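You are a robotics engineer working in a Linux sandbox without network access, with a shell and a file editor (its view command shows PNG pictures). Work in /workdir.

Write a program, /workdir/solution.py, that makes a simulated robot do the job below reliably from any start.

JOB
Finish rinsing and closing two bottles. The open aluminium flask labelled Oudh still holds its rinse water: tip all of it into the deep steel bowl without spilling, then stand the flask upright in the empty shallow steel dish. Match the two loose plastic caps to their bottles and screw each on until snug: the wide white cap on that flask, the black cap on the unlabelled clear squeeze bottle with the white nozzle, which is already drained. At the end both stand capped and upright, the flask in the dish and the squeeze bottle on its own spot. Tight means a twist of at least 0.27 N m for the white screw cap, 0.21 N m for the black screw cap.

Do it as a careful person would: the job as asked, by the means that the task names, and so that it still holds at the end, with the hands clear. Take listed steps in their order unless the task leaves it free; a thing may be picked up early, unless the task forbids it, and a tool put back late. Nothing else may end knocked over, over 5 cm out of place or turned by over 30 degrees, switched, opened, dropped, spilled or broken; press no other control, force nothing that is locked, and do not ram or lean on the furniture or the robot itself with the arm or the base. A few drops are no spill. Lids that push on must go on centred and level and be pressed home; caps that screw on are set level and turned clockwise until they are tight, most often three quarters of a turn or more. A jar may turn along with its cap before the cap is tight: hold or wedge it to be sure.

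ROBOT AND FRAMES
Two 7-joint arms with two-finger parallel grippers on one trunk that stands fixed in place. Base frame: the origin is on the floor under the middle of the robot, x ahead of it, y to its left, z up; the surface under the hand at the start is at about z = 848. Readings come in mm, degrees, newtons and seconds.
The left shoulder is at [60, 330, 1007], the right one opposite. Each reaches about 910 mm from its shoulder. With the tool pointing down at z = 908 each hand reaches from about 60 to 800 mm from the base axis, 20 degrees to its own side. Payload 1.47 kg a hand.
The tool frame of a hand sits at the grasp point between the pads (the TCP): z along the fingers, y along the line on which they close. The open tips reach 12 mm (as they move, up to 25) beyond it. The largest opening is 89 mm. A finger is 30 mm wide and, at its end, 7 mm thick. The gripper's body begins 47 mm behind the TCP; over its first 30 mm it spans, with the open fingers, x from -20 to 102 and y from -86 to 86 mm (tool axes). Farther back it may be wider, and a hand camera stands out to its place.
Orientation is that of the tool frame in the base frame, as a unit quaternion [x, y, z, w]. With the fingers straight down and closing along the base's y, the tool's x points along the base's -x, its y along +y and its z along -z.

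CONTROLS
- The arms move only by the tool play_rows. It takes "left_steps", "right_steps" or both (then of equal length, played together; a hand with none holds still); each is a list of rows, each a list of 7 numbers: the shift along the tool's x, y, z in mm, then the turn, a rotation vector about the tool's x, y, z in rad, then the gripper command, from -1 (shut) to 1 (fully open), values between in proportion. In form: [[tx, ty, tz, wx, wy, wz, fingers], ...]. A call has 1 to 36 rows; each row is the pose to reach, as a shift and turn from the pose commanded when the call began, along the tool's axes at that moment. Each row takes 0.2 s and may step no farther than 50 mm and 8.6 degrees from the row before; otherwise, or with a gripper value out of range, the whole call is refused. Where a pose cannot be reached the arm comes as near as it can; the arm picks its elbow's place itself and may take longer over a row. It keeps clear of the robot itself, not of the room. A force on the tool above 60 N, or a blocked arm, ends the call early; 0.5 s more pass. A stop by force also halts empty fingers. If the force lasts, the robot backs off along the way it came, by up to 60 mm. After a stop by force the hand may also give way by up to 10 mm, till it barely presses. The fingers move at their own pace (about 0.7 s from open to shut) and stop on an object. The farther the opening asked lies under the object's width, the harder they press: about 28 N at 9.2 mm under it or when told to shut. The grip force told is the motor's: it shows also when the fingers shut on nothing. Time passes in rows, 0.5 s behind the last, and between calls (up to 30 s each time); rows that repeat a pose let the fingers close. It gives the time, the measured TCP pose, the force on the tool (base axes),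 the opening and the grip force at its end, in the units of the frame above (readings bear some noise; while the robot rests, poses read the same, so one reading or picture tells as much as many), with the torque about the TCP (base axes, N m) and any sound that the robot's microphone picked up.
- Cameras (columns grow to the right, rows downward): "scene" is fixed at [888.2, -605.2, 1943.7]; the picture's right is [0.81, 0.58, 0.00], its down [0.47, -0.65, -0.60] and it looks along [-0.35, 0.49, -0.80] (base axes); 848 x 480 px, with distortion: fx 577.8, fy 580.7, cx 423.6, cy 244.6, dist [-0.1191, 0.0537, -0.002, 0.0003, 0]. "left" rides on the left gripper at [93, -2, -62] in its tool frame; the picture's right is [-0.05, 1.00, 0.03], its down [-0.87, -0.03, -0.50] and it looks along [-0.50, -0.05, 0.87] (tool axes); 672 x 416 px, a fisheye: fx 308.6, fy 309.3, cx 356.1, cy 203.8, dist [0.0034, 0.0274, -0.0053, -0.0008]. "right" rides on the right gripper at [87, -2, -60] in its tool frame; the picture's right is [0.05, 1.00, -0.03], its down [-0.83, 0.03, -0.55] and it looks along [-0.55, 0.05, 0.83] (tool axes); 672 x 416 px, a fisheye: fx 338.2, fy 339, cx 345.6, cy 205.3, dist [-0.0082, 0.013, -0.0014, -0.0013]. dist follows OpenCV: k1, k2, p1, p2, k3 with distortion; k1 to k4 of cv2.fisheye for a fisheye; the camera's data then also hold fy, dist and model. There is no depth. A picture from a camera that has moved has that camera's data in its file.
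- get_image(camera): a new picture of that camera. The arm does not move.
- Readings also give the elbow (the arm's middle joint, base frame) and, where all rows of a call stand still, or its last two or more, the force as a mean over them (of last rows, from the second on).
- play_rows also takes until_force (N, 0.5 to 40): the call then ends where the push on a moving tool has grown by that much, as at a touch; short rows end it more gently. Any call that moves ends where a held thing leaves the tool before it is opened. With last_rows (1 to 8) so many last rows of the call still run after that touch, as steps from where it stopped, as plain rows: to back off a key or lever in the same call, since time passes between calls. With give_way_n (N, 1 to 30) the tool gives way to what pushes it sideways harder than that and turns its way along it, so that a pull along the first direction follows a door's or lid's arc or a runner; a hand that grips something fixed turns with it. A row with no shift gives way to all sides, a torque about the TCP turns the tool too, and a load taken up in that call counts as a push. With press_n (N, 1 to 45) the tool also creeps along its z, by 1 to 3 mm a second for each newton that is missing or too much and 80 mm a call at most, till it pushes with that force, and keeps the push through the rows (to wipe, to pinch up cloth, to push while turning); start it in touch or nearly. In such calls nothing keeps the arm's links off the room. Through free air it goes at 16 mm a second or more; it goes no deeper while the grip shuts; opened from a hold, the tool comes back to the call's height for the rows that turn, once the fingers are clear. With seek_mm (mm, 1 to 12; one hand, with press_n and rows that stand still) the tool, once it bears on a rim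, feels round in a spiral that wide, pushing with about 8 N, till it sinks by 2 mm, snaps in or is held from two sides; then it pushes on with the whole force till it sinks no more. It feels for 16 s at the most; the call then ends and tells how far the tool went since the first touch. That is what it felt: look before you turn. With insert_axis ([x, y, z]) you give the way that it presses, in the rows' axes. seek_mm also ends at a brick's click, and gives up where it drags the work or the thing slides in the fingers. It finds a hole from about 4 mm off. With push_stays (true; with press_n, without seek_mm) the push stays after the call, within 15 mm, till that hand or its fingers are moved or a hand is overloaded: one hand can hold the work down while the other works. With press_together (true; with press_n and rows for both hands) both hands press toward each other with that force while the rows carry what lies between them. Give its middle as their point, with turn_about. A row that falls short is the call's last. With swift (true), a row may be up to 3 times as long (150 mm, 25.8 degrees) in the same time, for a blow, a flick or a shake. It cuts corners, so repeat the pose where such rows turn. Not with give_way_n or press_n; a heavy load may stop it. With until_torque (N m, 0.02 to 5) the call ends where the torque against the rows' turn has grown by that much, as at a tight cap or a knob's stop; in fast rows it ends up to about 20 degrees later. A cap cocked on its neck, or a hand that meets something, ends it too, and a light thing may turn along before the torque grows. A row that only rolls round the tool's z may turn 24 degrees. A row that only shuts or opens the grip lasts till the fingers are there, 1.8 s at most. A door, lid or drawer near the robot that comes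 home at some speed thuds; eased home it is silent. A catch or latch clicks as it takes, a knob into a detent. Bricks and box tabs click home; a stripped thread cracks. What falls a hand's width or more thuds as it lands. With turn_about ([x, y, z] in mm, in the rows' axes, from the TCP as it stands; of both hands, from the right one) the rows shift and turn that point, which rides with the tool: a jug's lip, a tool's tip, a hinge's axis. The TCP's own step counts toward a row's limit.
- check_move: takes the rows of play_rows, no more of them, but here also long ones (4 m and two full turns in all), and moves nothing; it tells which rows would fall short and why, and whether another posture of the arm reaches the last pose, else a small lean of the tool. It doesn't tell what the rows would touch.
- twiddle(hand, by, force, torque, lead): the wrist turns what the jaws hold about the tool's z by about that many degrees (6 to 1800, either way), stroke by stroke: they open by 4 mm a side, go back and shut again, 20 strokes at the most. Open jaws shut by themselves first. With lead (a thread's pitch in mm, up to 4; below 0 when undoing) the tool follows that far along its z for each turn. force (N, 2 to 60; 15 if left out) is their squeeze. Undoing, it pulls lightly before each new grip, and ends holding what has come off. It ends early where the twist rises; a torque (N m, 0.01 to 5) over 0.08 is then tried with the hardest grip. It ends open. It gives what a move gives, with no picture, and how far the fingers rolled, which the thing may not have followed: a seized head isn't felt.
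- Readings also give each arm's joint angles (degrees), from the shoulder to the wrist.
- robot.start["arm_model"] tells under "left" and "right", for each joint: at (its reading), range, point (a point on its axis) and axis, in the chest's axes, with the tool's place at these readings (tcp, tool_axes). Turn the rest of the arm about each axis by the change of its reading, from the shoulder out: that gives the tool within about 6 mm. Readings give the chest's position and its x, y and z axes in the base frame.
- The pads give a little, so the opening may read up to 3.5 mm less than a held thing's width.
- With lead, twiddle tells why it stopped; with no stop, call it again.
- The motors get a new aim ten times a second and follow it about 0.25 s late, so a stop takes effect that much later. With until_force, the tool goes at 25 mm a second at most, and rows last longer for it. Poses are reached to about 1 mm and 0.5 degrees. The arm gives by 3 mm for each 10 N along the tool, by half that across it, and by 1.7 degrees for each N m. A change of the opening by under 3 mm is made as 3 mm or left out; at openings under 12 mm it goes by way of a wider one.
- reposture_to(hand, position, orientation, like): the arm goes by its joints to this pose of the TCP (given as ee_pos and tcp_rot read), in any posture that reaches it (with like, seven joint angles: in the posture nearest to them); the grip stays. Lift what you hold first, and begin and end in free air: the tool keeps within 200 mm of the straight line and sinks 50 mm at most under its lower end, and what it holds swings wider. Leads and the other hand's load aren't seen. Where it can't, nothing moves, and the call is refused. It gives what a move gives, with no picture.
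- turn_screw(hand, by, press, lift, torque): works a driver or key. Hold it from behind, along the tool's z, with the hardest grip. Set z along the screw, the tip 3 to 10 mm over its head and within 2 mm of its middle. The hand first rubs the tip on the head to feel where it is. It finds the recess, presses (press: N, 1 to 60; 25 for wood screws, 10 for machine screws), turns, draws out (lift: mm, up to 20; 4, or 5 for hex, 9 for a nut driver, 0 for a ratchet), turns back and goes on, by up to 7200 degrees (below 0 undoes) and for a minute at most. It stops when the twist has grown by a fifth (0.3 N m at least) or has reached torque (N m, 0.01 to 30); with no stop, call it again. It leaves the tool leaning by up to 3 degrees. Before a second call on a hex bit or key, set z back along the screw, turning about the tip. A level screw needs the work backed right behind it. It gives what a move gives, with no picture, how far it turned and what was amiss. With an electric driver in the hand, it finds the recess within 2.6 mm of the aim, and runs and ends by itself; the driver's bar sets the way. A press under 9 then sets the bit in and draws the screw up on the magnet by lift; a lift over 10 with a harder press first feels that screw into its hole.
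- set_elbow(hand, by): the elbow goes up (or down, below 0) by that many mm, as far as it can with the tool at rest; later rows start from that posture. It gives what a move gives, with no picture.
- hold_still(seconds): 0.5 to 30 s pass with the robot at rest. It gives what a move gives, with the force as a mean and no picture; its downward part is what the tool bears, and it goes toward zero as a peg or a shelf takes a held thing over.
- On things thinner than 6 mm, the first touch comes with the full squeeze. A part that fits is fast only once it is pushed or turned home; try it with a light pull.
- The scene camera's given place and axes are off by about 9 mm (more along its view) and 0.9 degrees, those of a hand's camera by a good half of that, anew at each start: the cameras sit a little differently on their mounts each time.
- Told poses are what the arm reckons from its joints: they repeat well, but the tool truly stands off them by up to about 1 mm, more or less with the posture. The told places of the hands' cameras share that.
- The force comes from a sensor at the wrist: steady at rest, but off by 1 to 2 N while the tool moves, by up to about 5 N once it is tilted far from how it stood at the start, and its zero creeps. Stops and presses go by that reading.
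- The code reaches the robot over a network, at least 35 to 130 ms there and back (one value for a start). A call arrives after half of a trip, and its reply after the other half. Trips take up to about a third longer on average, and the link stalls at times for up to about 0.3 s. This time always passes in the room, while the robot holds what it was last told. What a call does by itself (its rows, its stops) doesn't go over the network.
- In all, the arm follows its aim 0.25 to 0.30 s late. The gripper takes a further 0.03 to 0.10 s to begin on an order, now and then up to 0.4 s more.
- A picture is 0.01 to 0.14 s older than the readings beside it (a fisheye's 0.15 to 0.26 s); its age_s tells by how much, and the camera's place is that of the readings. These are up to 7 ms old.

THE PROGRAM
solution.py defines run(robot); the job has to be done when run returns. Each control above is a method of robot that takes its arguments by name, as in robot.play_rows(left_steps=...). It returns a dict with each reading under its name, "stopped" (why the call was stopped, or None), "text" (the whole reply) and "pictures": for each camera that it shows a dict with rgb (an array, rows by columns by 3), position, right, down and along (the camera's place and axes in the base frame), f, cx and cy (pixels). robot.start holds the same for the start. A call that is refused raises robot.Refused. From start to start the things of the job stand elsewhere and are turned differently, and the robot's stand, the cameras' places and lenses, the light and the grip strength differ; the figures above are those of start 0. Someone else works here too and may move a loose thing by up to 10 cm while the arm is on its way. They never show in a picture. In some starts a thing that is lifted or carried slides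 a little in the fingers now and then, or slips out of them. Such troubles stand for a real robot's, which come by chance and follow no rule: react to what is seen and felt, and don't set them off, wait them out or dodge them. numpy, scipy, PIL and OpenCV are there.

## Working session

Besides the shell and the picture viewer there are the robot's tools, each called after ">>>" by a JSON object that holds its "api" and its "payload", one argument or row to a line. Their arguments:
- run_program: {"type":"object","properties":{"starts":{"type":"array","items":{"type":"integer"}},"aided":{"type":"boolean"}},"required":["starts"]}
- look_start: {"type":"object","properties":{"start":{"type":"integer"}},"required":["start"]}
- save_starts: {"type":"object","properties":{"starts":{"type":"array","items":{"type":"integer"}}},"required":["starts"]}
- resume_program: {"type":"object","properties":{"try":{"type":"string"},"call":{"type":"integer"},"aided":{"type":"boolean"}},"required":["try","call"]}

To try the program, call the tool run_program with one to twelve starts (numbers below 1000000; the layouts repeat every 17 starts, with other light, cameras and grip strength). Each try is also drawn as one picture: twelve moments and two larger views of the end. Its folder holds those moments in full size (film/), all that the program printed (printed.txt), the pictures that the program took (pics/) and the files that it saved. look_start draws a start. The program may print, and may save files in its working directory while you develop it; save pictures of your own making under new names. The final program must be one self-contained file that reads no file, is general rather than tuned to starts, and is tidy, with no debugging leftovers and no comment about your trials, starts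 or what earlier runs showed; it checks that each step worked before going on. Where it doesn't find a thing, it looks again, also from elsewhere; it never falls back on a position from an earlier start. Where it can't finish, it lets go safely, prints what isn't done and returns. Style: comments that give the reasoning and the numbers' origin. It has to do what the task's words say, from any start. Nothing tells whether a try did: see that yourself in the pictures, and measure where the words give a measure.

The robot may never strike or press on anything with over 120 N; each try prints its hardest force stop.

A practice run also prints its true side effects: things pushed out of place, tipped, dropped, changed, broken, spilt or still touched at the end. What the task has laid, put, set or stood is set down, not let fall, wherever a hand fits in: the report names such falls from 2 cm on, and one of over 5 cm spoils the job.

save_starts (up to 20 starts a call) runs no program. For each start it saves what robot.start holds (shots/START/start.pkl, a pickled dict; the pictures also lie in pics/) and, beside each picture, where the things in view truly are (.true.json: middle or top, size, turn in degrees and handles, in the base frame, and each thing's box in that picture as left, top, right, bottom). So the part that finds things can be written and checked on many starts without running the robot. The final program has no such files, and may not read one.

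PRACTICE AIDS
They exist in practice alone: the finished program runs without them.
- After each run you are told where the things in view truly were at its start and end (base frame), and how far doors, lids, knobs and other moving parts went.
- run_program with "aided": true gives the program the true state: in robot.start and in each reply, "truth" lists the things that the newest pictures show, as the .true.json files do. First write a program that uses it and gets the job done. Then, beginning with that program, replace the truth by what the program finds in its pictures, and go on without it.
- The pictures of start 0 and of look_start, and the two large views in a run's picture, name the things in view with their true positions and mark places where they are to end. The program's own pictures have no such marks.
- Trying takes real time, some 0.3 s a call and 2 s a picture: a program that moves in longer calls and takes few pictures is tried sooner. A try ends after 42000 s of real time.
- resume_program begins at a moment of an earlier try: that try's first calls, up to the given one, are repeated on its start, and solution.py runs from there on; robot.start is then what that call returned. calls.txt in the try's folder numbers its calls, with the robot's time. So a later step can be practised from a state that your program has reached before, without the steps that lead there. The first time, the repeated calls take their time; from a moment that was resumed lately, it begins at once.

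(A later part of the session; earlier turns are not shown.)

View /workdir/runs/015_start3/film.png

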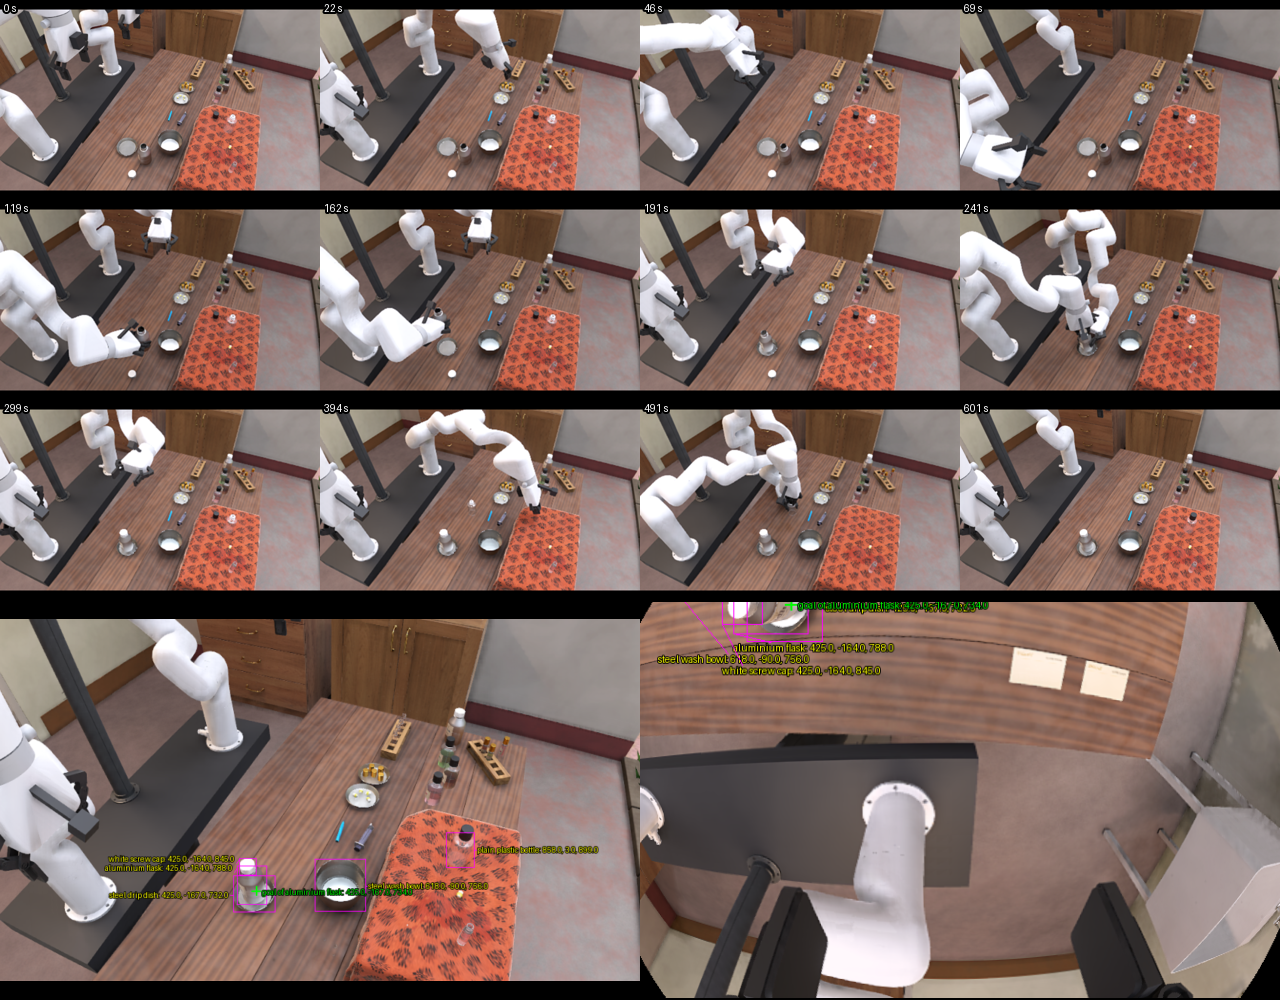

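```bash
cd /workdir && awk '/^close flask/{f=1} f' runs/015_start3/log.txt | cut -c1-210 | head -130
```

```text
close flask
arrangement flask
  -> arrangement {}
take Way(left 0.6 grip [426, -156, 782, -96, 84, 0, 0] q[34, 46, 0, 113, 114, 75, -161] | approach [433, -86, 1101, -96, 84, 0, 0] q[31, 0, -4, 125, 97, 69, -125]) flask
    92 t191 repost l [ 432.7  -86.6 1101.2] yaw 263.9 F [0.2, -0.1, 0.0] T [-0.02, -0.03, -0.03] g 88.8 q [22, 0, 5, 125, 97, 70, -125]   
    93 t192 play_r l [ 432.9  -86.4 1101.5] yaw 264.0 F [0.5, 0.0, 0.1] T [0.0, -0.02, -0.07] g 88.8 q [22, 0, 5, 125, 97, 70, -125]   
    94 t194 play_r l [433.7 -86.3 906.8] yaw 264.0 F [0.2, -0.1, -0.2] T [-0.05, -0.03, -0.03] g 88.8 q [21, 23, 5, 127, 103, 73, -151]   
    95 t196 hold_s l [433.4 -86.3 907.1] yaw 263.9 F [0.5, -0.2, -0.1] T [-0.04, -0.03, -0.06] g 88.8 q [21, 23, 5, 127, 103, 73, -151]   
      view 26 left
look flask view26
        refine ['flask'] [ 425.2 -163.   727.7] -> [ 424.5 -162.5  727.7] 0.79
  -> look [-0.6  0.5  0. ]
    97 t199 play_r l [ 425.4 -156.5  782. ] yaw 263.7 F [0.4, -0.1, -0.6] T [-0.11, -0.02, -0.05] g 88.8 q [26, 47, 8, 113, 111, 70, -163]   
    98 t200 play_r l [ 425.8 -155.7  782.4] yaw 264.1 F [0.1, 0.1, 0.1] T [-0.03, 0.0, -0.04] g 57.3 q [26, 47, 8, 113, 111, 70, -163]   
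    99 t201 hold_s l [ 425.8 -155.7  782.4] yaw 264.1 F [0.1, -0.1, -0.1] T [-0.04, -0.01, -0.03] g 57.3 q [26, 47, 8, 113, 111, 70, -163]   
        TRUE aluminium flask [425.0, -164.0, 789.0] foot [727.0, 850.0] yaw -64.0 tilt 0
      view 27 left
take Way(right 2.1 grip [506, -281, 751, -96, 0, 0, 0] q[6, 19, 0, 133, 0, 27, 102] | approach [506, -281, 1101, -96, 0, 0, 0] q[6, -5, 0, 101, 0, 84, 102] | lift [506, -281, 826, -96, 0, 0, 0] q[6, 9, 0, 132, 
    101 t205 repost r [ 506.7 -280.5 1100.9] yaw 264.0 F [-0.3, -0.1, -0.4] T [0.02, -0.03, 0.02] g 88.8 q [4, -6, 2, 101, 0, 84, 102]   
    102 t206 play_r r [ 506.6 -280.9 1100.9] yaw 264.0 F [-0.3, 0.1, -0.2] T [-0.01, -0.04, 0.01] g 56.8 q [4, -6, 2, 101, 0, 84, 102]   
    103 t209 play_r r [ 505.1 -281.6  820.2] yaw 263.9 F [-0.3, 0.1, -0.2] T [-0.02, -0.03, 0.01] g 56.8 q [4, 9, 2, 132, 0, 38, 103]   
    104 t210 hold_s r [ 505.2 -281.6  820.7] yaw 263.9 F [-0.4, 0.1, -0.2] T [-0.01, -0.04, 0.01] g 56.8 q [4, 9, 2, 132, 0, 38, 103]   
      view 28 right
look white cap view28
        refine ['white cap'] [ 506.4 -280.9  723.7] -> [ 507.1 -283.   723.7] 0.89
  -> look [ 0.7 -2.1  0. ]
    106 t212 play_r r [ 507.2 -283.1  780.5] yaw 263.9 F [-0.3, -0.1, 0.0] T [0.01, -0.04, 0.01] g 56.8 q [4, 15, 2, 133, -1, 32, 103]   
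    107 t213 play_r r [ 507.6 -282.5  757.6] yaw 263.9 F [-0.4, 0.0, 0.0] T [0.0, -0.05, 0.01] g 56.8 q [4, 18, 2, 133, -1, 29, 103] {'until_force': 3}  
    108 t217 play_r r [ 507.8 -283.1  744.3] yaw 263.9 F [-0.2, 0.3, 0.0] T [-0.04, -0.04, 0.0] g 56.8 q [4, 20, 2, 133, -1, 27, 103] {'until_force': 2.5} stopped in row 13 (right hand): the force on the tool c
    109 t218 play_r r [ 506.6 -283.3  746.8] yaw 264.4 F [-0.5, -0.1, -0.1] T [0.02, -0.06, 0.01] g 56.8 q [4, 20, 2, 134, -1, 26, 102]   
    110 t219 play_r r [ 507.2 -283.3  748. ] yaw 264.5 F [0.0, 0.1, 2.2] T [0.04, -0.02, 0.01] g 33.1 q [4, 20, 2, 134, -1, 26, 102]   
    111 t220 hold_s r [ 507.2 -283.3  748. ] yaw 264.5 F [0.3, 0.1, 2.4] T [0.03, 0.01, 0.01] g 33.1 q [4, 20, 2, 134, -1, 26, 102]   
      view 29 right
carry Way(right 1.5 lift [507, -283, 823, -96, 0, 0, 0] q[4, 9, 2, 132, 0, 39, 102] | cross [425, -163, 911, -51, 0, 0, 0] q[14, -9, 11, 136, 2, 53, 74] | lower [425, -163, 866, -51, 0, 0, 0] q[13, -4, 11, 140,
    113 t223 play_r r [ 507.  -283.1  822.8] yaw 264.0 F [-0.4, 0.4, -0.3] T [-0.07, -0.06, 0.01] g 33.1 q [5, 9, 1, 132, -1, 39, 103]   
    114 t226 play_r r [ 425.8 -162.8  911.1] yaw -51.2 F [-0.3, 0.1, -0.1] T [0.0, -0.04, 0.0] g 33.1 q [14, -9, 10, 136, 2, 53, 74]   
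seat_cap right flask
    115 t228 play_r r [ 424.7 -163.   893.8] yaw -51.2 F [-0.3, 0.3, -0.1] T [-0.04, -0.05, -0.01] g 33.1 q [14, -8, 10, 138, 2, 49, 74]   
    116 t229 hold_s r [ 424.9 -163.   894.2] yaw -51.2 F [-0.3, 0.3, -0.1] T [-0.04, -0.04, -0.01] g 33.1 q [14, -8, 10, 138, 2, 49, 74]   
        TRUE white screw cap [425.0, -163.0, 877.0] foot [869.0, 886.0] yaw -50.0 tilt 0
      view 30 right
    118 t230 hold_s r [ 424.9 -163.   894.2] yaw -51.2 F [-0.2, 0.3, -0.1] T [-0.04, -0.03, 0.0] g 33.1 q [14, -8, 10, 138, 2, 49, 74]   
      view 31 left
    120 t234 play_r r [ 425.9 -162.3  874.7] yaw -50.7 F [-0.3, 0.3, 0.5] T [-0.04, -0.01, 0.01] g 33.1 q [14, -5, 10, 139, 1, 46, 74] {'until_force': 3} stopped in row 17 (right hand): the force on the tool ch
    121 t241 play_r r [ 424.2 -164.   865.2] yaw -50.9 F [0.8, 0.5, -0.2] T [-0.02, -0.08, 0.01] g 33.1 q [14, -5, 11, 141, 1, 44, 75] {'press_n': 8, 'seek_mm': 4} stopped in row 2 (right hand): it sank and bea
tighten right white cap
    122 t244 play_r r [ 424.2 -164.3  864.2] yaw 229.1 F [-3.5, -0.8, 5.9] T [-0.26, 0.01, 0.0] g 33.1 q [10, -5, 14, 140, 1, 44, 155] {'press_n': 4, 'until_torque': 0.2}  
regrip right white cap -51.0
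    123 t246 play_r r [ 423.8 -164.4  864.2] yaw 229.1 F [-0.4, 0.2, -0.2] T [-0.03, -0.05, 0.0] g 43.2 q [10, -5, 14, 140, 1, 44, 155]   
    124 t248 play_r r [ 424.3 -163.7  862.9] yaw -50.9 F [-0.5, 0.1, 0.0] T [-0.02, -0.07, 0.01] g 43.2 q [13, -4, 11, 141, 1, 43, 75]   
    125 t249 hold_s r [ 424.3 -163.7  862.9] yaw -51.2 F [-0.4, 0.3, 0.0] T [-0.04, -0.06, 0.0] g 43.2 q [13, -5, 11, 141, 1, 43, 75]   
    126 t250 play_r r [ 424.1 -163.8  863. ] yaw -51.2 F [-0.7, 0.2, 0.0] T [-0.06, -0.05, 0.0] g 33.1 q [13, -5, 11, 141, 1, 43, 75]   
  -> regrip 0.0
    127 t254 play_r r [ 424.2 -163.9  861.8] yaw 229.0 F [-1.7, 0.6, 2.9] T [-0.23, 0.1, 0.02] g 33.1 q [10, -4, 15, 140, 1, 44, 155] {'press_n': 4, 'until_torque': 0.2}  
regrip right white cap -51.0
    128 t256 play_r r [ 423.8 -164.   861.8] yaw 229.0 F [-0.4, 0.3, 0.0] T [-0.04, -0.05, 0.0] g 43.2 q [10, -4, 15, 140, 1, 44, 155]   
    129 t258 play_r r [ 424.2 -164.4  860. ] yaw -51.0 F [-0.6, 0.4, 0.0] T [-0.07, -0.08, 0.0] g 43.2 q [13, -4, 12, 141, 1, 43, 75]   
    130 t259 hold_s r [ 424.4 -164.3  860. ] yaw -51.3 F [-0.3, 0.3, -0.1] T [-0.04, -0.04, 0.0] g 43.2 q [13, -4, 12, 141, 1, 43, 75]   
    131 t260 play_r r [ 424.4 -164.3  860.1] yaw -51.2 F [-0.6, 0.1, 0.1] T [-0.04, -0.04, 0.01] g 33.1 q [13, -4, 12, 141, 1, 43, 75]   
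  -> regrip 0.0
    132 t264 play_r r [ 424.1 -164.1  859.1] yaw 228.9 F [-3.0, -0.7, 3.3] T [-0.04, 0.0, 0.01] g 33.1 q [10, -4, 15, 140, 1, 43, 155] {'press_n': 4, 'until_torque': 0.2}  
regrip right white cap -51.0
    133 t265 play_r r [ 423.8 -164.2  858.1] yaw 228.9 F [-0.4, 0.2, 0.1] T [-0.02, -0.05, 0.0] g 43.2 q [10, -4, 15, 141, 1, 42, 155]   
    134 t267 play_r r [ 424.4 -163.8  858.3] yaw -50.9 F [0.0, 0.3, -0.1] T [-0.04, -0.01, 0.0] g 43.2 q [13, -4, 12, 141, 1, 42, 75]   
    135 t268 hold_s r [ 424.2 -163.9  858.1] yaw -50.9 F [-0.3, 0.3, 0.1] T [-0.05, -0.04, 0.0] g 43.2 q [13, -4, 12, 141, 1, 42, 75]   
    136 t270 play_r r [ 424.1 -164.   858.1] yaw -51.0 F [-0.5, 0.0, 0.1] T [-0.05, -0.03, -0.01] g 33.1 q [13, -4, 12, 141, 1, 43, 75]   
  -> regrip 0.0
    137 t272 play_r r [ 423.5 -164.1  857.8] yaw -81.2 F [-0.6, 0.4, 0.1] T [-0.05, -0.03, 0.02] g 33.1 q [12, -4, 13, 141, 1, 42, 105] {'press_n': 4, 'until_torque': 0.2} stopped in row 7 (right hand): the tor
regrip right white cap -51.0
    138 t274 play_r r [ 423.6 -164.1  857.7] yaw -81.2 F [-0.3, 0.3, 0.0] T [-0.05, -0.04, 0.0] g 43.2 q [12, -4, 13, 141, 1, 42, 105]   
    139 t275 play_r r [ 423.4 -163.8  857.8] yaw -50.7 F [-0.3, 0.3, -0.2] T [-0.04, -0.04, -0.01] g 43.2 q [13, -4, 12, 141, 0, 42, 75]   
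    140 t276 hold_s r [ 423.5 -163.8  857.8] yaw -50.9 F [-0.2, 0.4, -0.2] T [-0.06, -0.02, 0.0] g 43.2 q [13, -4, 12, 141, 0, 42, 75]   
    141 t278 play_r r [ 423.6 -163.7  857.9] yaw -50.8 F [-0.1, 0.5, -0.1] T [-0.07, -0.03, 0.01] g 33.6 q [13, -4, 12, 141, 0, 42, 75]   
  -> regrip 0.0
    142 t279 play_r r [ 423.6 -163.7  857.9] yaw -51.7 F [-0.4, 0.0, 0.1] T [-0.15, -0.09, 0.39] g 33.6 q [13, -4, 12, 141, 1, 42, 76]   
    143 t280 hold_s r [ 423.6 -163.7  857.9] yaw -51.7 F [-0.3, -0.1, -0.1] T [-0.13, -0.06, 0.39] g 33.6 q [13, -4, 12, 141, 1, 42, 76]   
    144 t281 play_r r [ 423.3 -163.6  857.9] yaw -52.5 F [-0.7, -0.3, 0.0] T [-0.05, -0.01, 0.76] g 33.6 q [13, -4, 12, 141, 0, 42, 77]   
    145 t282 hold_s r [ 423.3 -163.6  857.9] yaw -52.6 F [-0.4, -0.2, 0.0] T [-0.06, 0.01, 0.76] g 33.6 q [13, -4, 12, 141, 0, 42, 77]   
    146 t283 play_r r [ 423.7 -163.9  858. ] yaw -54.1 F [0.0, 0.3, 0.0] T [-0.04, 0.01, 0.01] g 43.2 q [13, -4, 12, 141, 0, 42, 78]   
    147 t286 play_r r [ 423.9 -165.  1101. ] yaw -50.8 F [-0.3, 0.3, 0.1] T [-0.05, -0.04, -0.01] g 43.2 q [12, -15, 11, 110, 3, 85, 73]   
    148 t288 repost r [ 300.  -400.  1149.8] yaw -0.2 F [-0.1, 0.1, -0.3] T [-0.01, -0.02, 0.0] g 43.2 q [-15, -41, 0, 121, 0, 100, -16]   
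    149 t290 play_r r [ 299.6 -400.3 1149.8] yaw -0.2 F [-0.4, 0.1, 0.1] T [-0.01, -0.06, 0.01] g 88.8 q [-15, -41, -1, 121, 0, 100, -16]   
    150 t291 hold_s r [ 299.6 -400.3 1149.8] yaw -0.2 F [-0.3, 0.0, 0.1] T [0.0, -0.03, 0.0] g 88.8 q [-15, -41, -1, 121, 0, 100, -16]   
        TRUE white screw cap [425.0, -164.0, 846.0] foot [837.0, 854.0] yaw 41.0 tilt 0
      view 32 left
let_go left flask
    152 t292 play_r l [ 425.1 -155.9  782.2] yaw 263.8 F [0.2, -0.5, -0.1] T [-0.02, -0.03, -0.03] g 88.8 q [26, 47, 8, 113, 111, 70, -162]   
    153 t296 play_r l [432.9 -85.4 907. ] yaw 264.0 F [0.2, -0.3, 0.0] T [-0.01, -0.03, -0.02] g 88.8 q [20, 23, 6, 127, 103, 73, -151]   
    154 t297 hold_s l [432.9 -85.6 906.9] yaw 264.0 F [0.5, -0.4, -0.1] T [-0.01, -0.02, -0.06] g 88.8 q [20, 23, 6, 127, 103, 73, -151]   
        TRUE aluminium flask [425.0, -164.0, 788.0] foot [727.0, 850.0] yaw -64.0 tilt 0
        TRUE white screw cap [425.0, -164.0, 845.0] foot [837.0, 853.0] yaw 41.0 tilt 0
      view 33 left
    156 t299 play_r l [ 432.9  -86.3 1101.8] yaw 264.0 F [0.2, -0.1, -0.1] T [-0.02, -0.03, -0.02] g 88.8 q [20, 0, 7, 125, 97, 69, -124]   
look flask view33
        refine ['capped flask'] [ 425.1 -162.6  727.7] -> [ 423.5 -161.6  727.7] 0.68
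  -> look [-1.6  1.   0. ]
    157 t302 repost l [ 299.7  400.  1150.1] yaw 0.0 F [0.2, -0.3, 0.3] T [0.04, 0.03, 0.01] g 88.8 q [-16, -41, 0, 121, 0, 100, -16]   
close bottle
arrangement bottle
  -> arrangement {'bottle': array([456. ,  84. , 723.7]), 'black cap': array([472. , -28. , 723.7])}
shift bottle [456.   84.  723.7]
take Way(left 1.5 grip [851, 4, 906, 0, 58, 0, 0] q[24, 62, 0, 53, -67, 22, 78] | approach [781, 4, 1101, 0, 58, 0, 0] q[23, 34, 7, 72, -57, 32, 66] | lift [851, 4, 981, 0, 58, 0, 0] q[22, 56, 5, 53, -61, 27, 6
    158 t335 repost l [ 780.9    3.9 1100.7] yaw 0.3 F [-0.4, -0.8, 0.4] T [0.05, -0.01, 0.12] g 88.8 q [25, 34, 5, 72, -56, 32, 65]   
    159 t336 play_r l [ 780.2    3.9 1100.9] yaw 0.2 F [0.0, -0.4, 0.7] T [0.03, 0.05, 0.06] g 88.8 q [25, 34, 5, 72, -56, 31, 65]   
    160 t337 play_r l [ 781.5    4.  1031.3] yaw -0.3 F [-0.4, -0.7, 0.9] T [0.06, 0.04, 0.11] g 88.8 q [27, 37, -1, 77, -64, 24, 76]   
    161 t338 hold_s l [ 781.4    4.  1031.2] yaw -0.3 F [-0.1, -0.6, 0.6] T [0.05, 0.03, 0.09] g 88.8 q [27, 37, -1, 77, -64, 24, 76]   
      view 34 left
look bottle view34
        refine ['bottle'] [856.7   3.9 851. ] -> [858.1   3.8 851. ] 0.76
  -> look [ 1.4 -0.1  0. ]
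    163 t342 play_r l [851.2   3.5 905.3] yaw 0.1 F [0.0, -0.5, 0.6] T [0.04, 0.02, 0.07] g 88.8 q [25, 62, -3, 53, -63, 21, 77]   
    164 t344 play_r l [851.2   3.5 905.5] yaw 0.2 F [-0.2, -0.7, 0.8] T [0.05, 0.04, 0.09] g 44.4 q [25, 62, -3, 53, -63, 21, 77]   
    165 t345 hold_s l [851.2   3.5 905.5] yaw 0.2 F [-0.1, -0.7, 0.8] T [0.05, 0.05, 0.1] g 44.4 q [25, 62, -3, 53, -63, 21, 77]   
        TRUE plain plastic bottle [858.0, 3.0, 899.0] foot [853.0, 945.0] yaw -94.0 tilt 0
      view 35 left
carry Way(left 0.8 lift [851, 4, 980, 0, 58, 0, 0] q[23, 56, 2, 53, -58, 26, 67] | cross [453, 78, 980, 60, 58, 0, 0] q[61, 15, -5, 108, -48, 91, 131] | lower [453, 78, 778, 60, 58, 0, 0] q[60, 37, -6, 110, -50
    167 t347 play_r l [851.7   3.5 980.3] yaw 0.1 F [-0.3, -0.3, 0.3] T [0.03, -0.01, 0.06] g 44.4 q [24, 56, 2, 53, -57, 26, 67]   
    168 t354 play_r l [452.1  79.5 979.8] yaw 60.1 F [0.0, -0.8, 0.7] T [-0.06, 0.0, 0.06] g 44.4 q [57, 15, -1, 108, -49, 91, 132]   
set_down left bottle [456.   84.  723.7]
    169 t358 play_r l [453.2  77.8 798. ] yaw 59.7 F [-0.2, -0.8, 0.6] T [-0.06, -0.02, 0.05] g 44.4 q [56, 34, -1, 111, -52, 76, 147]   
    170 t362 play_r l [452.4  77.8 775.8] yaw 60.1 F [-0.1, -1.0, 0.9] T [-0.02, -0.01, 0.07] g 44.4 q [56, 38, -2, 110, -52, 75, 149] {'until_force': 3} stopped in row 19 (left hand): the force on the tool cha
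let_go left bottle
    171 t364 play_r l [452.4  77.8 775.8] yaw 60.0 F [-0.2, -0.9, 0.6] T [-0.04, -0.02, 0.05] g 88.8 q [56, 38, -2, 110, -52, 75, 149]   
    172 t367 play_r l [418.6  17.2 901.3] yaw 60.0 F [-0.1, -0.7, 0.6] T [-0.05, -0.01, 0.05] g 88.8 q [61, 28, 2, 102, -46, 91, 140]   
    173 t368 hold_s l [417.9  17.8 901.4] yaw 60.1 F [-0.1, -0.6, 0.5] T [-0.06, -0.02, 0.04] g 88.8 q [61, 28, 2, 102, -46, 91, 140]   
        TRUE plain plastic bottle [456.0, 83.0, 769.0] foot [723.0, 814.0] yaw -34.0 tilt 0
      view 36 left
    175 t370 play_r l [ 416.8   16.7 1101.1] yaw 60.0 F [-0.3, -0.9, 0.7] T [-0.04, -0.03, 0.04] g 88.8 q [64, 18, 2, 86, -48, 111, 122]   
look bottle view36
        refine ['bottle'] [455.8  83.8 723.7] -> [456.1  83.  723.7] 0.80
```

```bash
cd /workdir && awk '/^shift black cap/{f=1} f' runs/015_start3/log.txt | sed -E 's/ q \[[^]]*\]//' | grep -v "^regrip\|-> regrip\|view [0-9]" | cut -c1-190 | grep -v hold_s | head -150
```

```text
shift black cap [472.  -28.  723.7]
take Way(left 1.5 grip [782, 59, 877, 0, 24, 0, 0] q[23, 52, 0, 62, -13, 44, 30] | approach [707, 87, 1101, 0, 24, 0, 0] q[22, 27, 2, 66, -11, 65, 26] | lift [782, 59, 912, 0, 24, 0, 0] q[22
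    177 t378 repost l [ 707.3   88.1 1102.2] yaw 0.3 F [0.2, -0.5, 0.3] T [0.06, 0.02, 0.04] g 88.8   
    178 t380 play_r l [ 707.4   86.9 1101.3] yaw 0.3 F [0.4, -0.9, 0.3] T [0.11, 0.06, 0.06] g 49.9   
    179 t382 play_r l [782.1  58.4 947.8] yaw -0.4 F [0.1, -0.5, 0.6] T [0.08, 0.04, 0.04] g 49.9   
look black cap view37
        refine ['black cap'] [790.1  59.2 851. ] -> [791.7  59.9 851. ] 0.74
  -> look [1.6 0.6 0. ]
    182 t385 play_r l [784.1  60.4 906.6] yaw 0.2 F [-0.1, -0.6, 0.7] T [0.09, 0.01, 0.05] g 49.9   
    183 t387 play_r l [783.8  60.  884.2] yaw -0.4 F [0.1, -0.6, 0.6] T [0.09, 0.03, 0.05] g 49.9 {'until_force': 3}  
    184 t389 play_r l [784.   59.3 879.4] yaw 0.1 F [0.1, -0.5, 1.2] T [0.09, 0.05, 0.04] g 49.9 {'until_force': 2.5} stopped in row 7 (left hand): the force on the tool changed by as much a
    185 t390 play_r l [783.7  59.7 882.1] yaw 0.1 F [-0.1, -0.5, 0.3] T [0.07, -0.01, 0.05] g 49.9   
    186 t392 play_r l [783.7  59.7 882. ] yaw 0.1 F [0.2, -0.7, 0.4] T [0.1, 0.03, 0.06] g 26.0   
carry Way(left 0.7 lift [784, 60, 917, 0, 24, 0, 0] q[22, 51, 1, 58, -13, 50, 29] | cross [465, -32, 917, 30, 24, 0, 0] q[56, 14, -6, 111, -28, 54, 96] | lower [465, -32, 755, 30, 24, 0, 0] 
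    189 t394 play_r l [783.7  59.4 917.5] yaw 0.0 F [0.1, -0.8, 0.2] T [0.12, 0.01, 0.06] g 26.0   
    190 t400 play_r l [465.2 -32.  917.3] yaw 30.0 F [0.0, -0.7, 0.4] T [0.07, 0.01, 0.05] g 26.0   
set_down left black cap [472.  -28.  723.7]
    191 t404 play_r l [465.7 -31.6 774.1] yaw 30.0 F [0.1, -0.7, 0.8] T [0.06, 0.04, 0.05] g 26.0   
    192 t408 play_r l [465.8 -32.1 752.1] yaw 30.1 F [0.0, -0.7, 0.8] T [0.07, 0.01, 0.05] g 26.0 {'until_force': 3} stopped in row 19 (left hand): the force on the tool changed by as much a
let_go left black cap
    193 t409 play_r l [465.9 -32.1 752.2] yaw 30.1 F [0.1, -0.6, 0.6] T [0.06, 0.03, 0.05] g 49.9   
    194 t411 play_r l [465.2 -31.2 822.3] yaw 29.9 F [-0.1, -0.7, 0.3] T [0.08, 0.0, 0.05] g 49.9   
        TRUE black screw cap [473.0, -28.0, 736.0] foot [723.0, 749.0] yaw -64.0 tilt 0
    197 t416 play_r l [ 466.8  -32.2 1100.7] yaw 30.1 F [0.1, -0.7, 0.1] T [0.09, 0.0, 0.06] g 49.9   
look black cap view39
        refine ['black cap'] [472.7 -28.1 723.7] -> [473.6 -27.6 723.7] 0.88
  -> look [0.9 0.5 0. ]
    198 t418 repost l [ 299.5  400.2 1149.7] yaw 0.3 F [0.3, -0.5, 0.5] T [0.07, 0.04, 0.01] g 49.9   
take Way(right 1.9 grip [451, 88, 775, -48, 84, 0, 0] q[71, 73, 0, 61, -65, 106, 139] | approach [405, 140, 1101, -48, 84, 0, 0] q[79, 53, -4, 49, -72, 122, 108]) bottle
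    199 t423 repost r [ 404.6  140.5 1101.6] yaw -48.0 F [0.1, -0.2, -0.5] T [-0.05, -0.03, 0.02] g 88.8   
    200 t424 play_r r [ 404.9  140.3 1101.2] yaw -48.1 F [0.0, -0.1, -0.5] T [-0.05, -0.03, 0.02] g 88.8   
    201 t426 play_r r [404.8 139.2 900.6] yaw -48.2 F [-0.1, -0.1, -0.2] T [-0.03, -0.01, 0.03] g 88.8   
look bottle view40
        refine ['bottle'] [456.1  83.  723.7] -> [454.   83.6 723.7] 0.65
  -> look [-2.1  0.7  0. ]
    204 t431 play_r r [450.   89.1 775.5] yaw -47.7 F [-0.1, -0.2, -0.5] T [-0.05, -0.04, 0.04] g 88.8   
    205 t433 play_r r [449.8  89.1 775.3] yaw -47.7 F [-0.1, -0.1, -0.5] T [-0.06, -0.05, 0.02] g 43.2   
take Way(left 2.3 grip [474, -28, 752, -60, 0, 0, 0] q[41, 33, 0, 110, 0, 37, -19] | approach [474, -28, 1101, -60, 0, 0, 0] q[41, 15, 0, 76, 0, 89, -19] | lift [474, -28, 922, -60, 0, 0, 0]
    208 t436 repost l [ 472.8  -29.2 1100.8] yaw -60.1 F [0.0, -0.6, 0.4] T [0.08, 0.01, 0.01] g 49.9   
    209 t437 play_r l [ 473.8  -27.7 1101.2] yaw -59.9 F [0.6, -0.6, 0.3] T [0.09, 0.09, 0.01] g 49.9   
    210 t440 play_r l [473.3 -27.7 821. ] yaw -60.0 F [0.4, -0.6, 0.4] T [0.08, 0.06, 0.01] g 49.9   
look black cap view42
        refine ['black cap'] [473.6 -27.6 723.7] -> [473.6 -28.8 723.7] 0.95
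  -> look [ 0.1 -1.2  0. ]
    213 t443 play_r l [474.5 -28.6 781.2] yaw -60.0 F [0.4, -0.7, 0.4] T [0.1, 0.06, 0.01] g 49.9   
    214 t444 play_r l [473.2 -29.1 759.3] yaw -60.0 F [0.4, -0.8, 0.2] T [0.11, 0.06, 0.01] g 49.9 {'until_force': 3}  
    215 t447 play_r l [473.7 -29.4 745.5] yaw -60.0 F [0.1, -0.7, 0.6] T [0.1, 0.03, 0.02] g 49.9 {'until_force': 2.5} stopped in row 12 (left hand): the force on the tool changed by as much
    216 t448 play_r l [473.7 -28.8 748.3] yaw -60.0 F [0.3, -0.4, 0.3] T [0.06, 0.05, 0.01] g 49.9   
    217 t450 play_r l [473.6 -28.8 748.3] yaw -60.0 F [0.5, -0.6, 0.2] T [0.08, 0.07, 0.01] g 25.5   
carry Way(left 2.1 lift [474, -29, 918, -60, 0, 0, 0] q[40, 17, 2, 103, -1, 60, -19] | cross [454, 84, 918, -15, 0, 0, 0] q[38, 2, -6, 123, 0, 55, 17] | lower [454, 84, 832, -15, 0, 0, 0] q[
    220 t455 play_r l [473.5 -29.6 918.7] yaw -60.0 F [0.4, -0.6, 0.2] T [0.09, 0.05, 0.01] g 25.5   
    221 t458 play_r l [455.   84.1 918.1] yaw -15.3 F [0.3, -1.0, 0.3] T [0.14, 0.04, 0.01] g 25.3   
seat_cap left bottle
    222 t460 play_r l [454.1  84.3 859.6] yaw -14.8 F [0.8, -1.1, 0.5] T [0.15, 0.1, 0.01] g 25.3   
        TRUE black screw cap [453.0, 84.0, 847.0] foot [834.0, 861.0] yaw -19.0 tilt 0
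        TRUE black screw cap [452.0, 84.0, 847.0] foot [834.0, 861.0] yaw -19.0 tilt 0
    227 t466 play_r l [454.5  84.3 842.9] yaw -14.8 F [0.3, -0.8, 1.2] T [0.13, 0.04, 0.01] g 25.3 {'until_force': 3} stopped in row 15 (left hand): the force on the tool changed by as much 
    228 t478 play_r l [456.6  83.2 832.6] yaw -14.7 F [1.0, -0.5, 1.3] T [0.09, 0.05, 0.02] g 25.3 {'press_n': 8, 'seek_mm': 4} stopped in row 2 (left hand): it sank and bears again, or is h
tighten left black cap
    229 t482 play_r l [455.5  82.2 831.7] yaw 265.2 F [-1.4, -2.0, 3.0] T [0.07, 0.12, 0.02] g 25.3 {'press_n': 4, 'until_torque': 0.2}  
    230 t484 play_r l [456.3  83.3 830.1] yaw 265.2 F [0.3, -0.7, 0.4] T [0.11, 0.05, 0.02] g 36.3   
    231 t485 play_r l [456.9  82.6 830.1] yaw -14.8 F [0.2, -0.9, 0.3] T [0.13, 0.04, 0.01] g 36.3   
    233 t488 play_r l [457.   82.8 830.3] yaw -14.9 F [0.4, -0.5, 0.4] T [0.1, 0.04, 0.01] g 26.0   
    234 t491 play_r l [455.6  82.  829.5] yaw 265.1 F [-1.6, -2.3, 2.6] T [0.11, 0.1, 0.03] g 26.0 {'press_n': 4, 'until_torque': 0.2}  
    235 t493 play_r l [457.   82.9 828.3] yaw 265.1 F [0.4, -0.7, 0.4] T [0.1, 0.07, 0.01] g 36.1   
    236 t495 play_r l [456.2  83.2 828.2] yaw -15.1 F [0.6, -0.7, 0.5] T [0.1, 0.08, 0.01] g 36.1   
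    238 t497 play_r l [456.2  83.1 828.2] yaw -15.1 F [0.4, -0.6, 0.6] T [0.1, 0.06, 0.01] g 26.0   
    239 t501 play_r l [456.2  82.5 827.5] yaw 264.8 F [-2.4, -0.5, 3.4] T [0.08, 0.12, 0.02] g 26.0 {'press_n': 4, 'until_torque': 0.2}  
    240 t502 play_r l [455.9  82.5 827.6] yaw 264.8 F [0.4, -0.7, 0.4] T [0.11, 0.06, 0.01] g 36.1   
    241 t504 play_r l [456.5  83.5 826.2] yaw -14.8 F [0.3, -0.7, 0.5] T [0.1, 0.03, 0.01] g 36.1   
    243 t506 play_r l [456.5  83.3 826.3] yaw -14.9 F [0.2, -1.4, 0.4] T [0.09, 0.1, 0.01] g 25.5   
    244 t510 play_r l [456.1  82.1 825.9] yaw 265.2 F [-2.9, -0.8, 3.7] T [0.08, 0.07, 0.03] g 25.5 {'press_n': 4, 'until_torque': 0.2}  
    245 t512 play_r l [455.8  82.2 825.9] yaw 265.4 F [0.4, -0.8, 0.5] T [0.12, 0.05, 0.01] g 36.3   
    246 t514 play_r l [457.   83.2 824.3] yaw -15.3 F [0.4, -0.8, 0.4] T [0.12, 0.06, 0.01] g 36.3   
    248 t516 play_r l [456.9  83.1 824.3] yaw -15.3 F [0.3, -1.0, 0.5] T [0.12, 0.06, 0.0] g 24.8   
    249 t520 play_r l [455.7  81.8 823.6] yaw 264.7 F [-1.8, -2.3, 2.7] T [0.09, 0.09, 0.02] g 24.8 {'press_n': 4, 'until_torque': 0.2}  
    250 t521 play_r l [456.2  83.1 822.5] yaw 264.7 F [0.3, -0.6, 0.5] T [0.09, 0.04, 0.0] g 36.1   
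    251 t523 play_r l [457.   83.3 822.7] yaw -15.1 F [0.3, -0.4, 0.6] T [0.05, 0.03, 0.01] g 36.1   
    253 t526 play_r l [456.8  83.1 822.7] yaw -15.2 F [0.0, -1.3, 0.5] T [0.09, 0.04, 0.01] g 25.5   
    254 t528 play_r l [455.9  81.9 822.2] yaw -66.2 F [0.4, -1.7, 0.8] T [0.07, 0.02, -0.02] g 25.3 {'press_n': 4, 'until_torque': 0.2} stopped in row 12 (left hand): the torque grew by the 
    255 t530 play_r l [455.9  81.9 822.3] yaw -66.2 F [0.4, -0.6, 0.5] T [0.09, 0.06, 0.01] g 36.1   
    256 t531 play_r l [456.1  81.8 822.3] yaw -14.9 F [0.1, -0.7, 0.5] T [0.1, 0.01, 0.01] g 36.1   
    258 t534 play_r l [456.6  82.7 822.3] yaw -15.1 F [1.2, 1.8, 0.7] T [0.15, 0.03, 0.02] g 26.0   
    259 t535 play_r l [456.1  82.8 822.4] yaw -16.2 F [2.0, 1.0, 0.3] T [0.14, 0.0, 0.08] g 26.0   
    261 t537 play_r l [456.2  82.5 822.3] yaw -17.4 F [1.4, 1.5, 0.5] T [0.12, -0.04, 0.26] g 26.0   
    263 t539 play_r l [456.3  82.5 822.5] yaw -18.2 F [0.3, -0.6, 0.6] T [0.12, -0.02, 0.54] g 26.0   
    265 t541 play_r l [456.2  82.3 822.5] yaw -19.2 F [0.2, -0.7, 0.3] T [0.11, 0.03, 0.01] g 35.6   
    266 t544 play_r l [ 456.3   82.9 1100.4] yaw -15.1 F [0.2, -0.9, 0.1] T [0.13, 0.03, 0.0] g 35.6   
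    267 t547 repost l [ 300.9  399.3 1149.7] yaw -0.1 F [-0.2, -0.7, 0.3] T [0.11, -0.03, 0.01] g 35.6   
    268 t549 play_r l [ 300.   400.  1149.8] yaw -0.1 F [-0.1, -0.5, 0.4] T [0.07, -0.02, 0.01] g 88.8   
        TRUE plain plastic bottle [455.0, 83.0, 769.0] foot [723.0, 815.0] yaw -34.0 tilt 0
        TRUE black screw cap [455.0, 83.0, 817.0] foot [804.0, 830.0] yaw -109.0 tilt 0
let_go right bottle
    271 t552 play_r r [448.9  88.8 775. ] yaw -48.1 F [-0.2, 0.2, -0.3] T [-0.03, -0.02, 0.02] g 88.8   
    272 t555 play_r r [403.5 141.4 900.5] yaw -48.1 F [0.0, 0.2, -0.1] T [0.0, 0.0, -0.01] g 88.8   
        TRUE black screw cap [455.0, 83.0, 816.0] foot [803.0, 829.0] yaw -109.0 tilt 0
    275 t558 play_r r [ 402.1  141.1 1100.8] yaw -47.6 F [-0.3, 0.2, -0.5] T [-0.05, -0.03, 0.02] g 88.8   
look bottle view47
        refine ['capped bottle'] [454.4  84.  723.7] -> [453.6  83.7 723.7] 0.96
  -> look [-0.8 -0.3  0. ]
    276 t562 repost r [ 299.8 -400.  1150.1] yaw 0.1 F [-0.5, 0.2, 0.4] T [-0.04, -0.08, 0.02] g 88.8   
shift bottle [856.7   3.9 851. ]
take Way(left 1.2 grip [450, 79, 778, 48, 58, 0, 0] q[55, 32, 0, 120, -63, 68, 150] | approach [403, 27, 1101, 48, 58, 0, 0] q[62, 6, 6, 102, -52, 101, 119] | lift [450, 79, 813, 48, 58, 0, 
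    277 t566 repost l [ 403.1   26.7 1100.6] yaw 48.3 F [-0.2, -1.2, -0.1] T [0.06, -0.08, 0.09] g 88.8   
    278 t567 play_r l [ 402.5   27.3 1100.9] yaw 48.3 F [-0.5, -0.9, 0.4] T [0.0, -0.04, 0.05] g 88.8   
    279 t569 play_r l [403.3  27.2 903.4] yaw 47.8 F [-0.5, -0.8, 0.4] T [-0.01, -0.05, 0.05] g 88.8   
look bottle view48
        refine ['capped bottle'] [453.6  83.7 723.7] -> [455.3  82.3 723.7] 0.89
  -> look [ 1.7 -1.4  0. ]
    282 t574 play_r l [451.9  77.9 778.9] yaw 48.0 F [-0.6, -0.9, 0.5] T [0.0, -0.05, 0.05] g 88.8   
    283 t575 play_r l [451.7  77.7 779. ] yaw 47.9 F [-0.6, -0.8, 0.4] T [0.0, -0.06, 0.04] g 43.9   
        TRUE black screw cap [456.0, 83.0, 817.0] foot [804.0, 830.0] yaw -109.0 tilt 0
carry Way(left 1.1 lift [452, 78, 814, 48, 58, 0, 0] q[54, 27, 2, 120, -62, 71, 146] | cross [851, 4, 951, 3, 58, 0, 0] q[23, 59, 4, 52, -64, 29, 74] | lower [851, 4, 906, 3, 58, 0, 0] q[24,
    286 t578 play_r l [451.2  77.9 813.9] yaw 47.9 F [-0.3, -0.8, 0.0] T [0.02, -0.05, 0.06] g 43.9   
    287 t586 play_r l [851.2   4.6 950.7] yaw 3.0 F [-0.2, -0.2, -0.3] T [0.01, -0.06, 0.04] g 43.9   
set_down left bottle [856.7   3.9 851. ]
    288 t587 play_r l [850.4   3.2 926.8] yaw 3.0 F [-0.3, -0.3, 0.2] T [0.03, -0.01, 0.07] g 43.9   
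    289 t591 play_r l [851.5   3.6 908.5] yaw 3.0 F [-0.5, -0.5, 1.0] T [0.03, -0.06, 0.08] g 43.9 {'until_force': 3} stopped in row 17 (left hand): the force on the tool changed by as much 
let_go left bottle
    290 t593 play_r l [851.5   3.6 908.2] yaw 3.0 F [-0.4, -0.3, 0.6] T [0.02, 0.0, 0.06] g 88.8   
    291 t596 play_r l [ 780.6   -1.5 1033.9] yaw 3.0 F [-0.4, -0.6, 0.1] T [0.04, -0.05, 0.09] g 88.8   
        TRUE plain plastic bottle [858.0, 3.0, 899.0] foot [853.0, 945.0] yaw -79.0 tilt 0
        TRUE black screw cap [858.0, 3.0, 947.0] foot [934.0, 960.0] yaw -154.0 tilt 0
    294 t599 play_r l [ 782.2   -0.2 1100.8] yaw 3.0 F [-0.5, -0.4, 0.1] T [0.03, -0.06, 0.07] g 88.8   
look bottle view50
        refine ['capped bottle'] [857.3   3.9 851. ] -> [858.1   3.7 851. ] 0.98
  -> look [ 0.8 -0.2  0. ]
    295 t601 repost l [ 299.1  400.1 1149.9] yaw -0.1 F [0.1, -0.4, 0.2] T [0.07, 0.01, 0.01] g 88.8   
```

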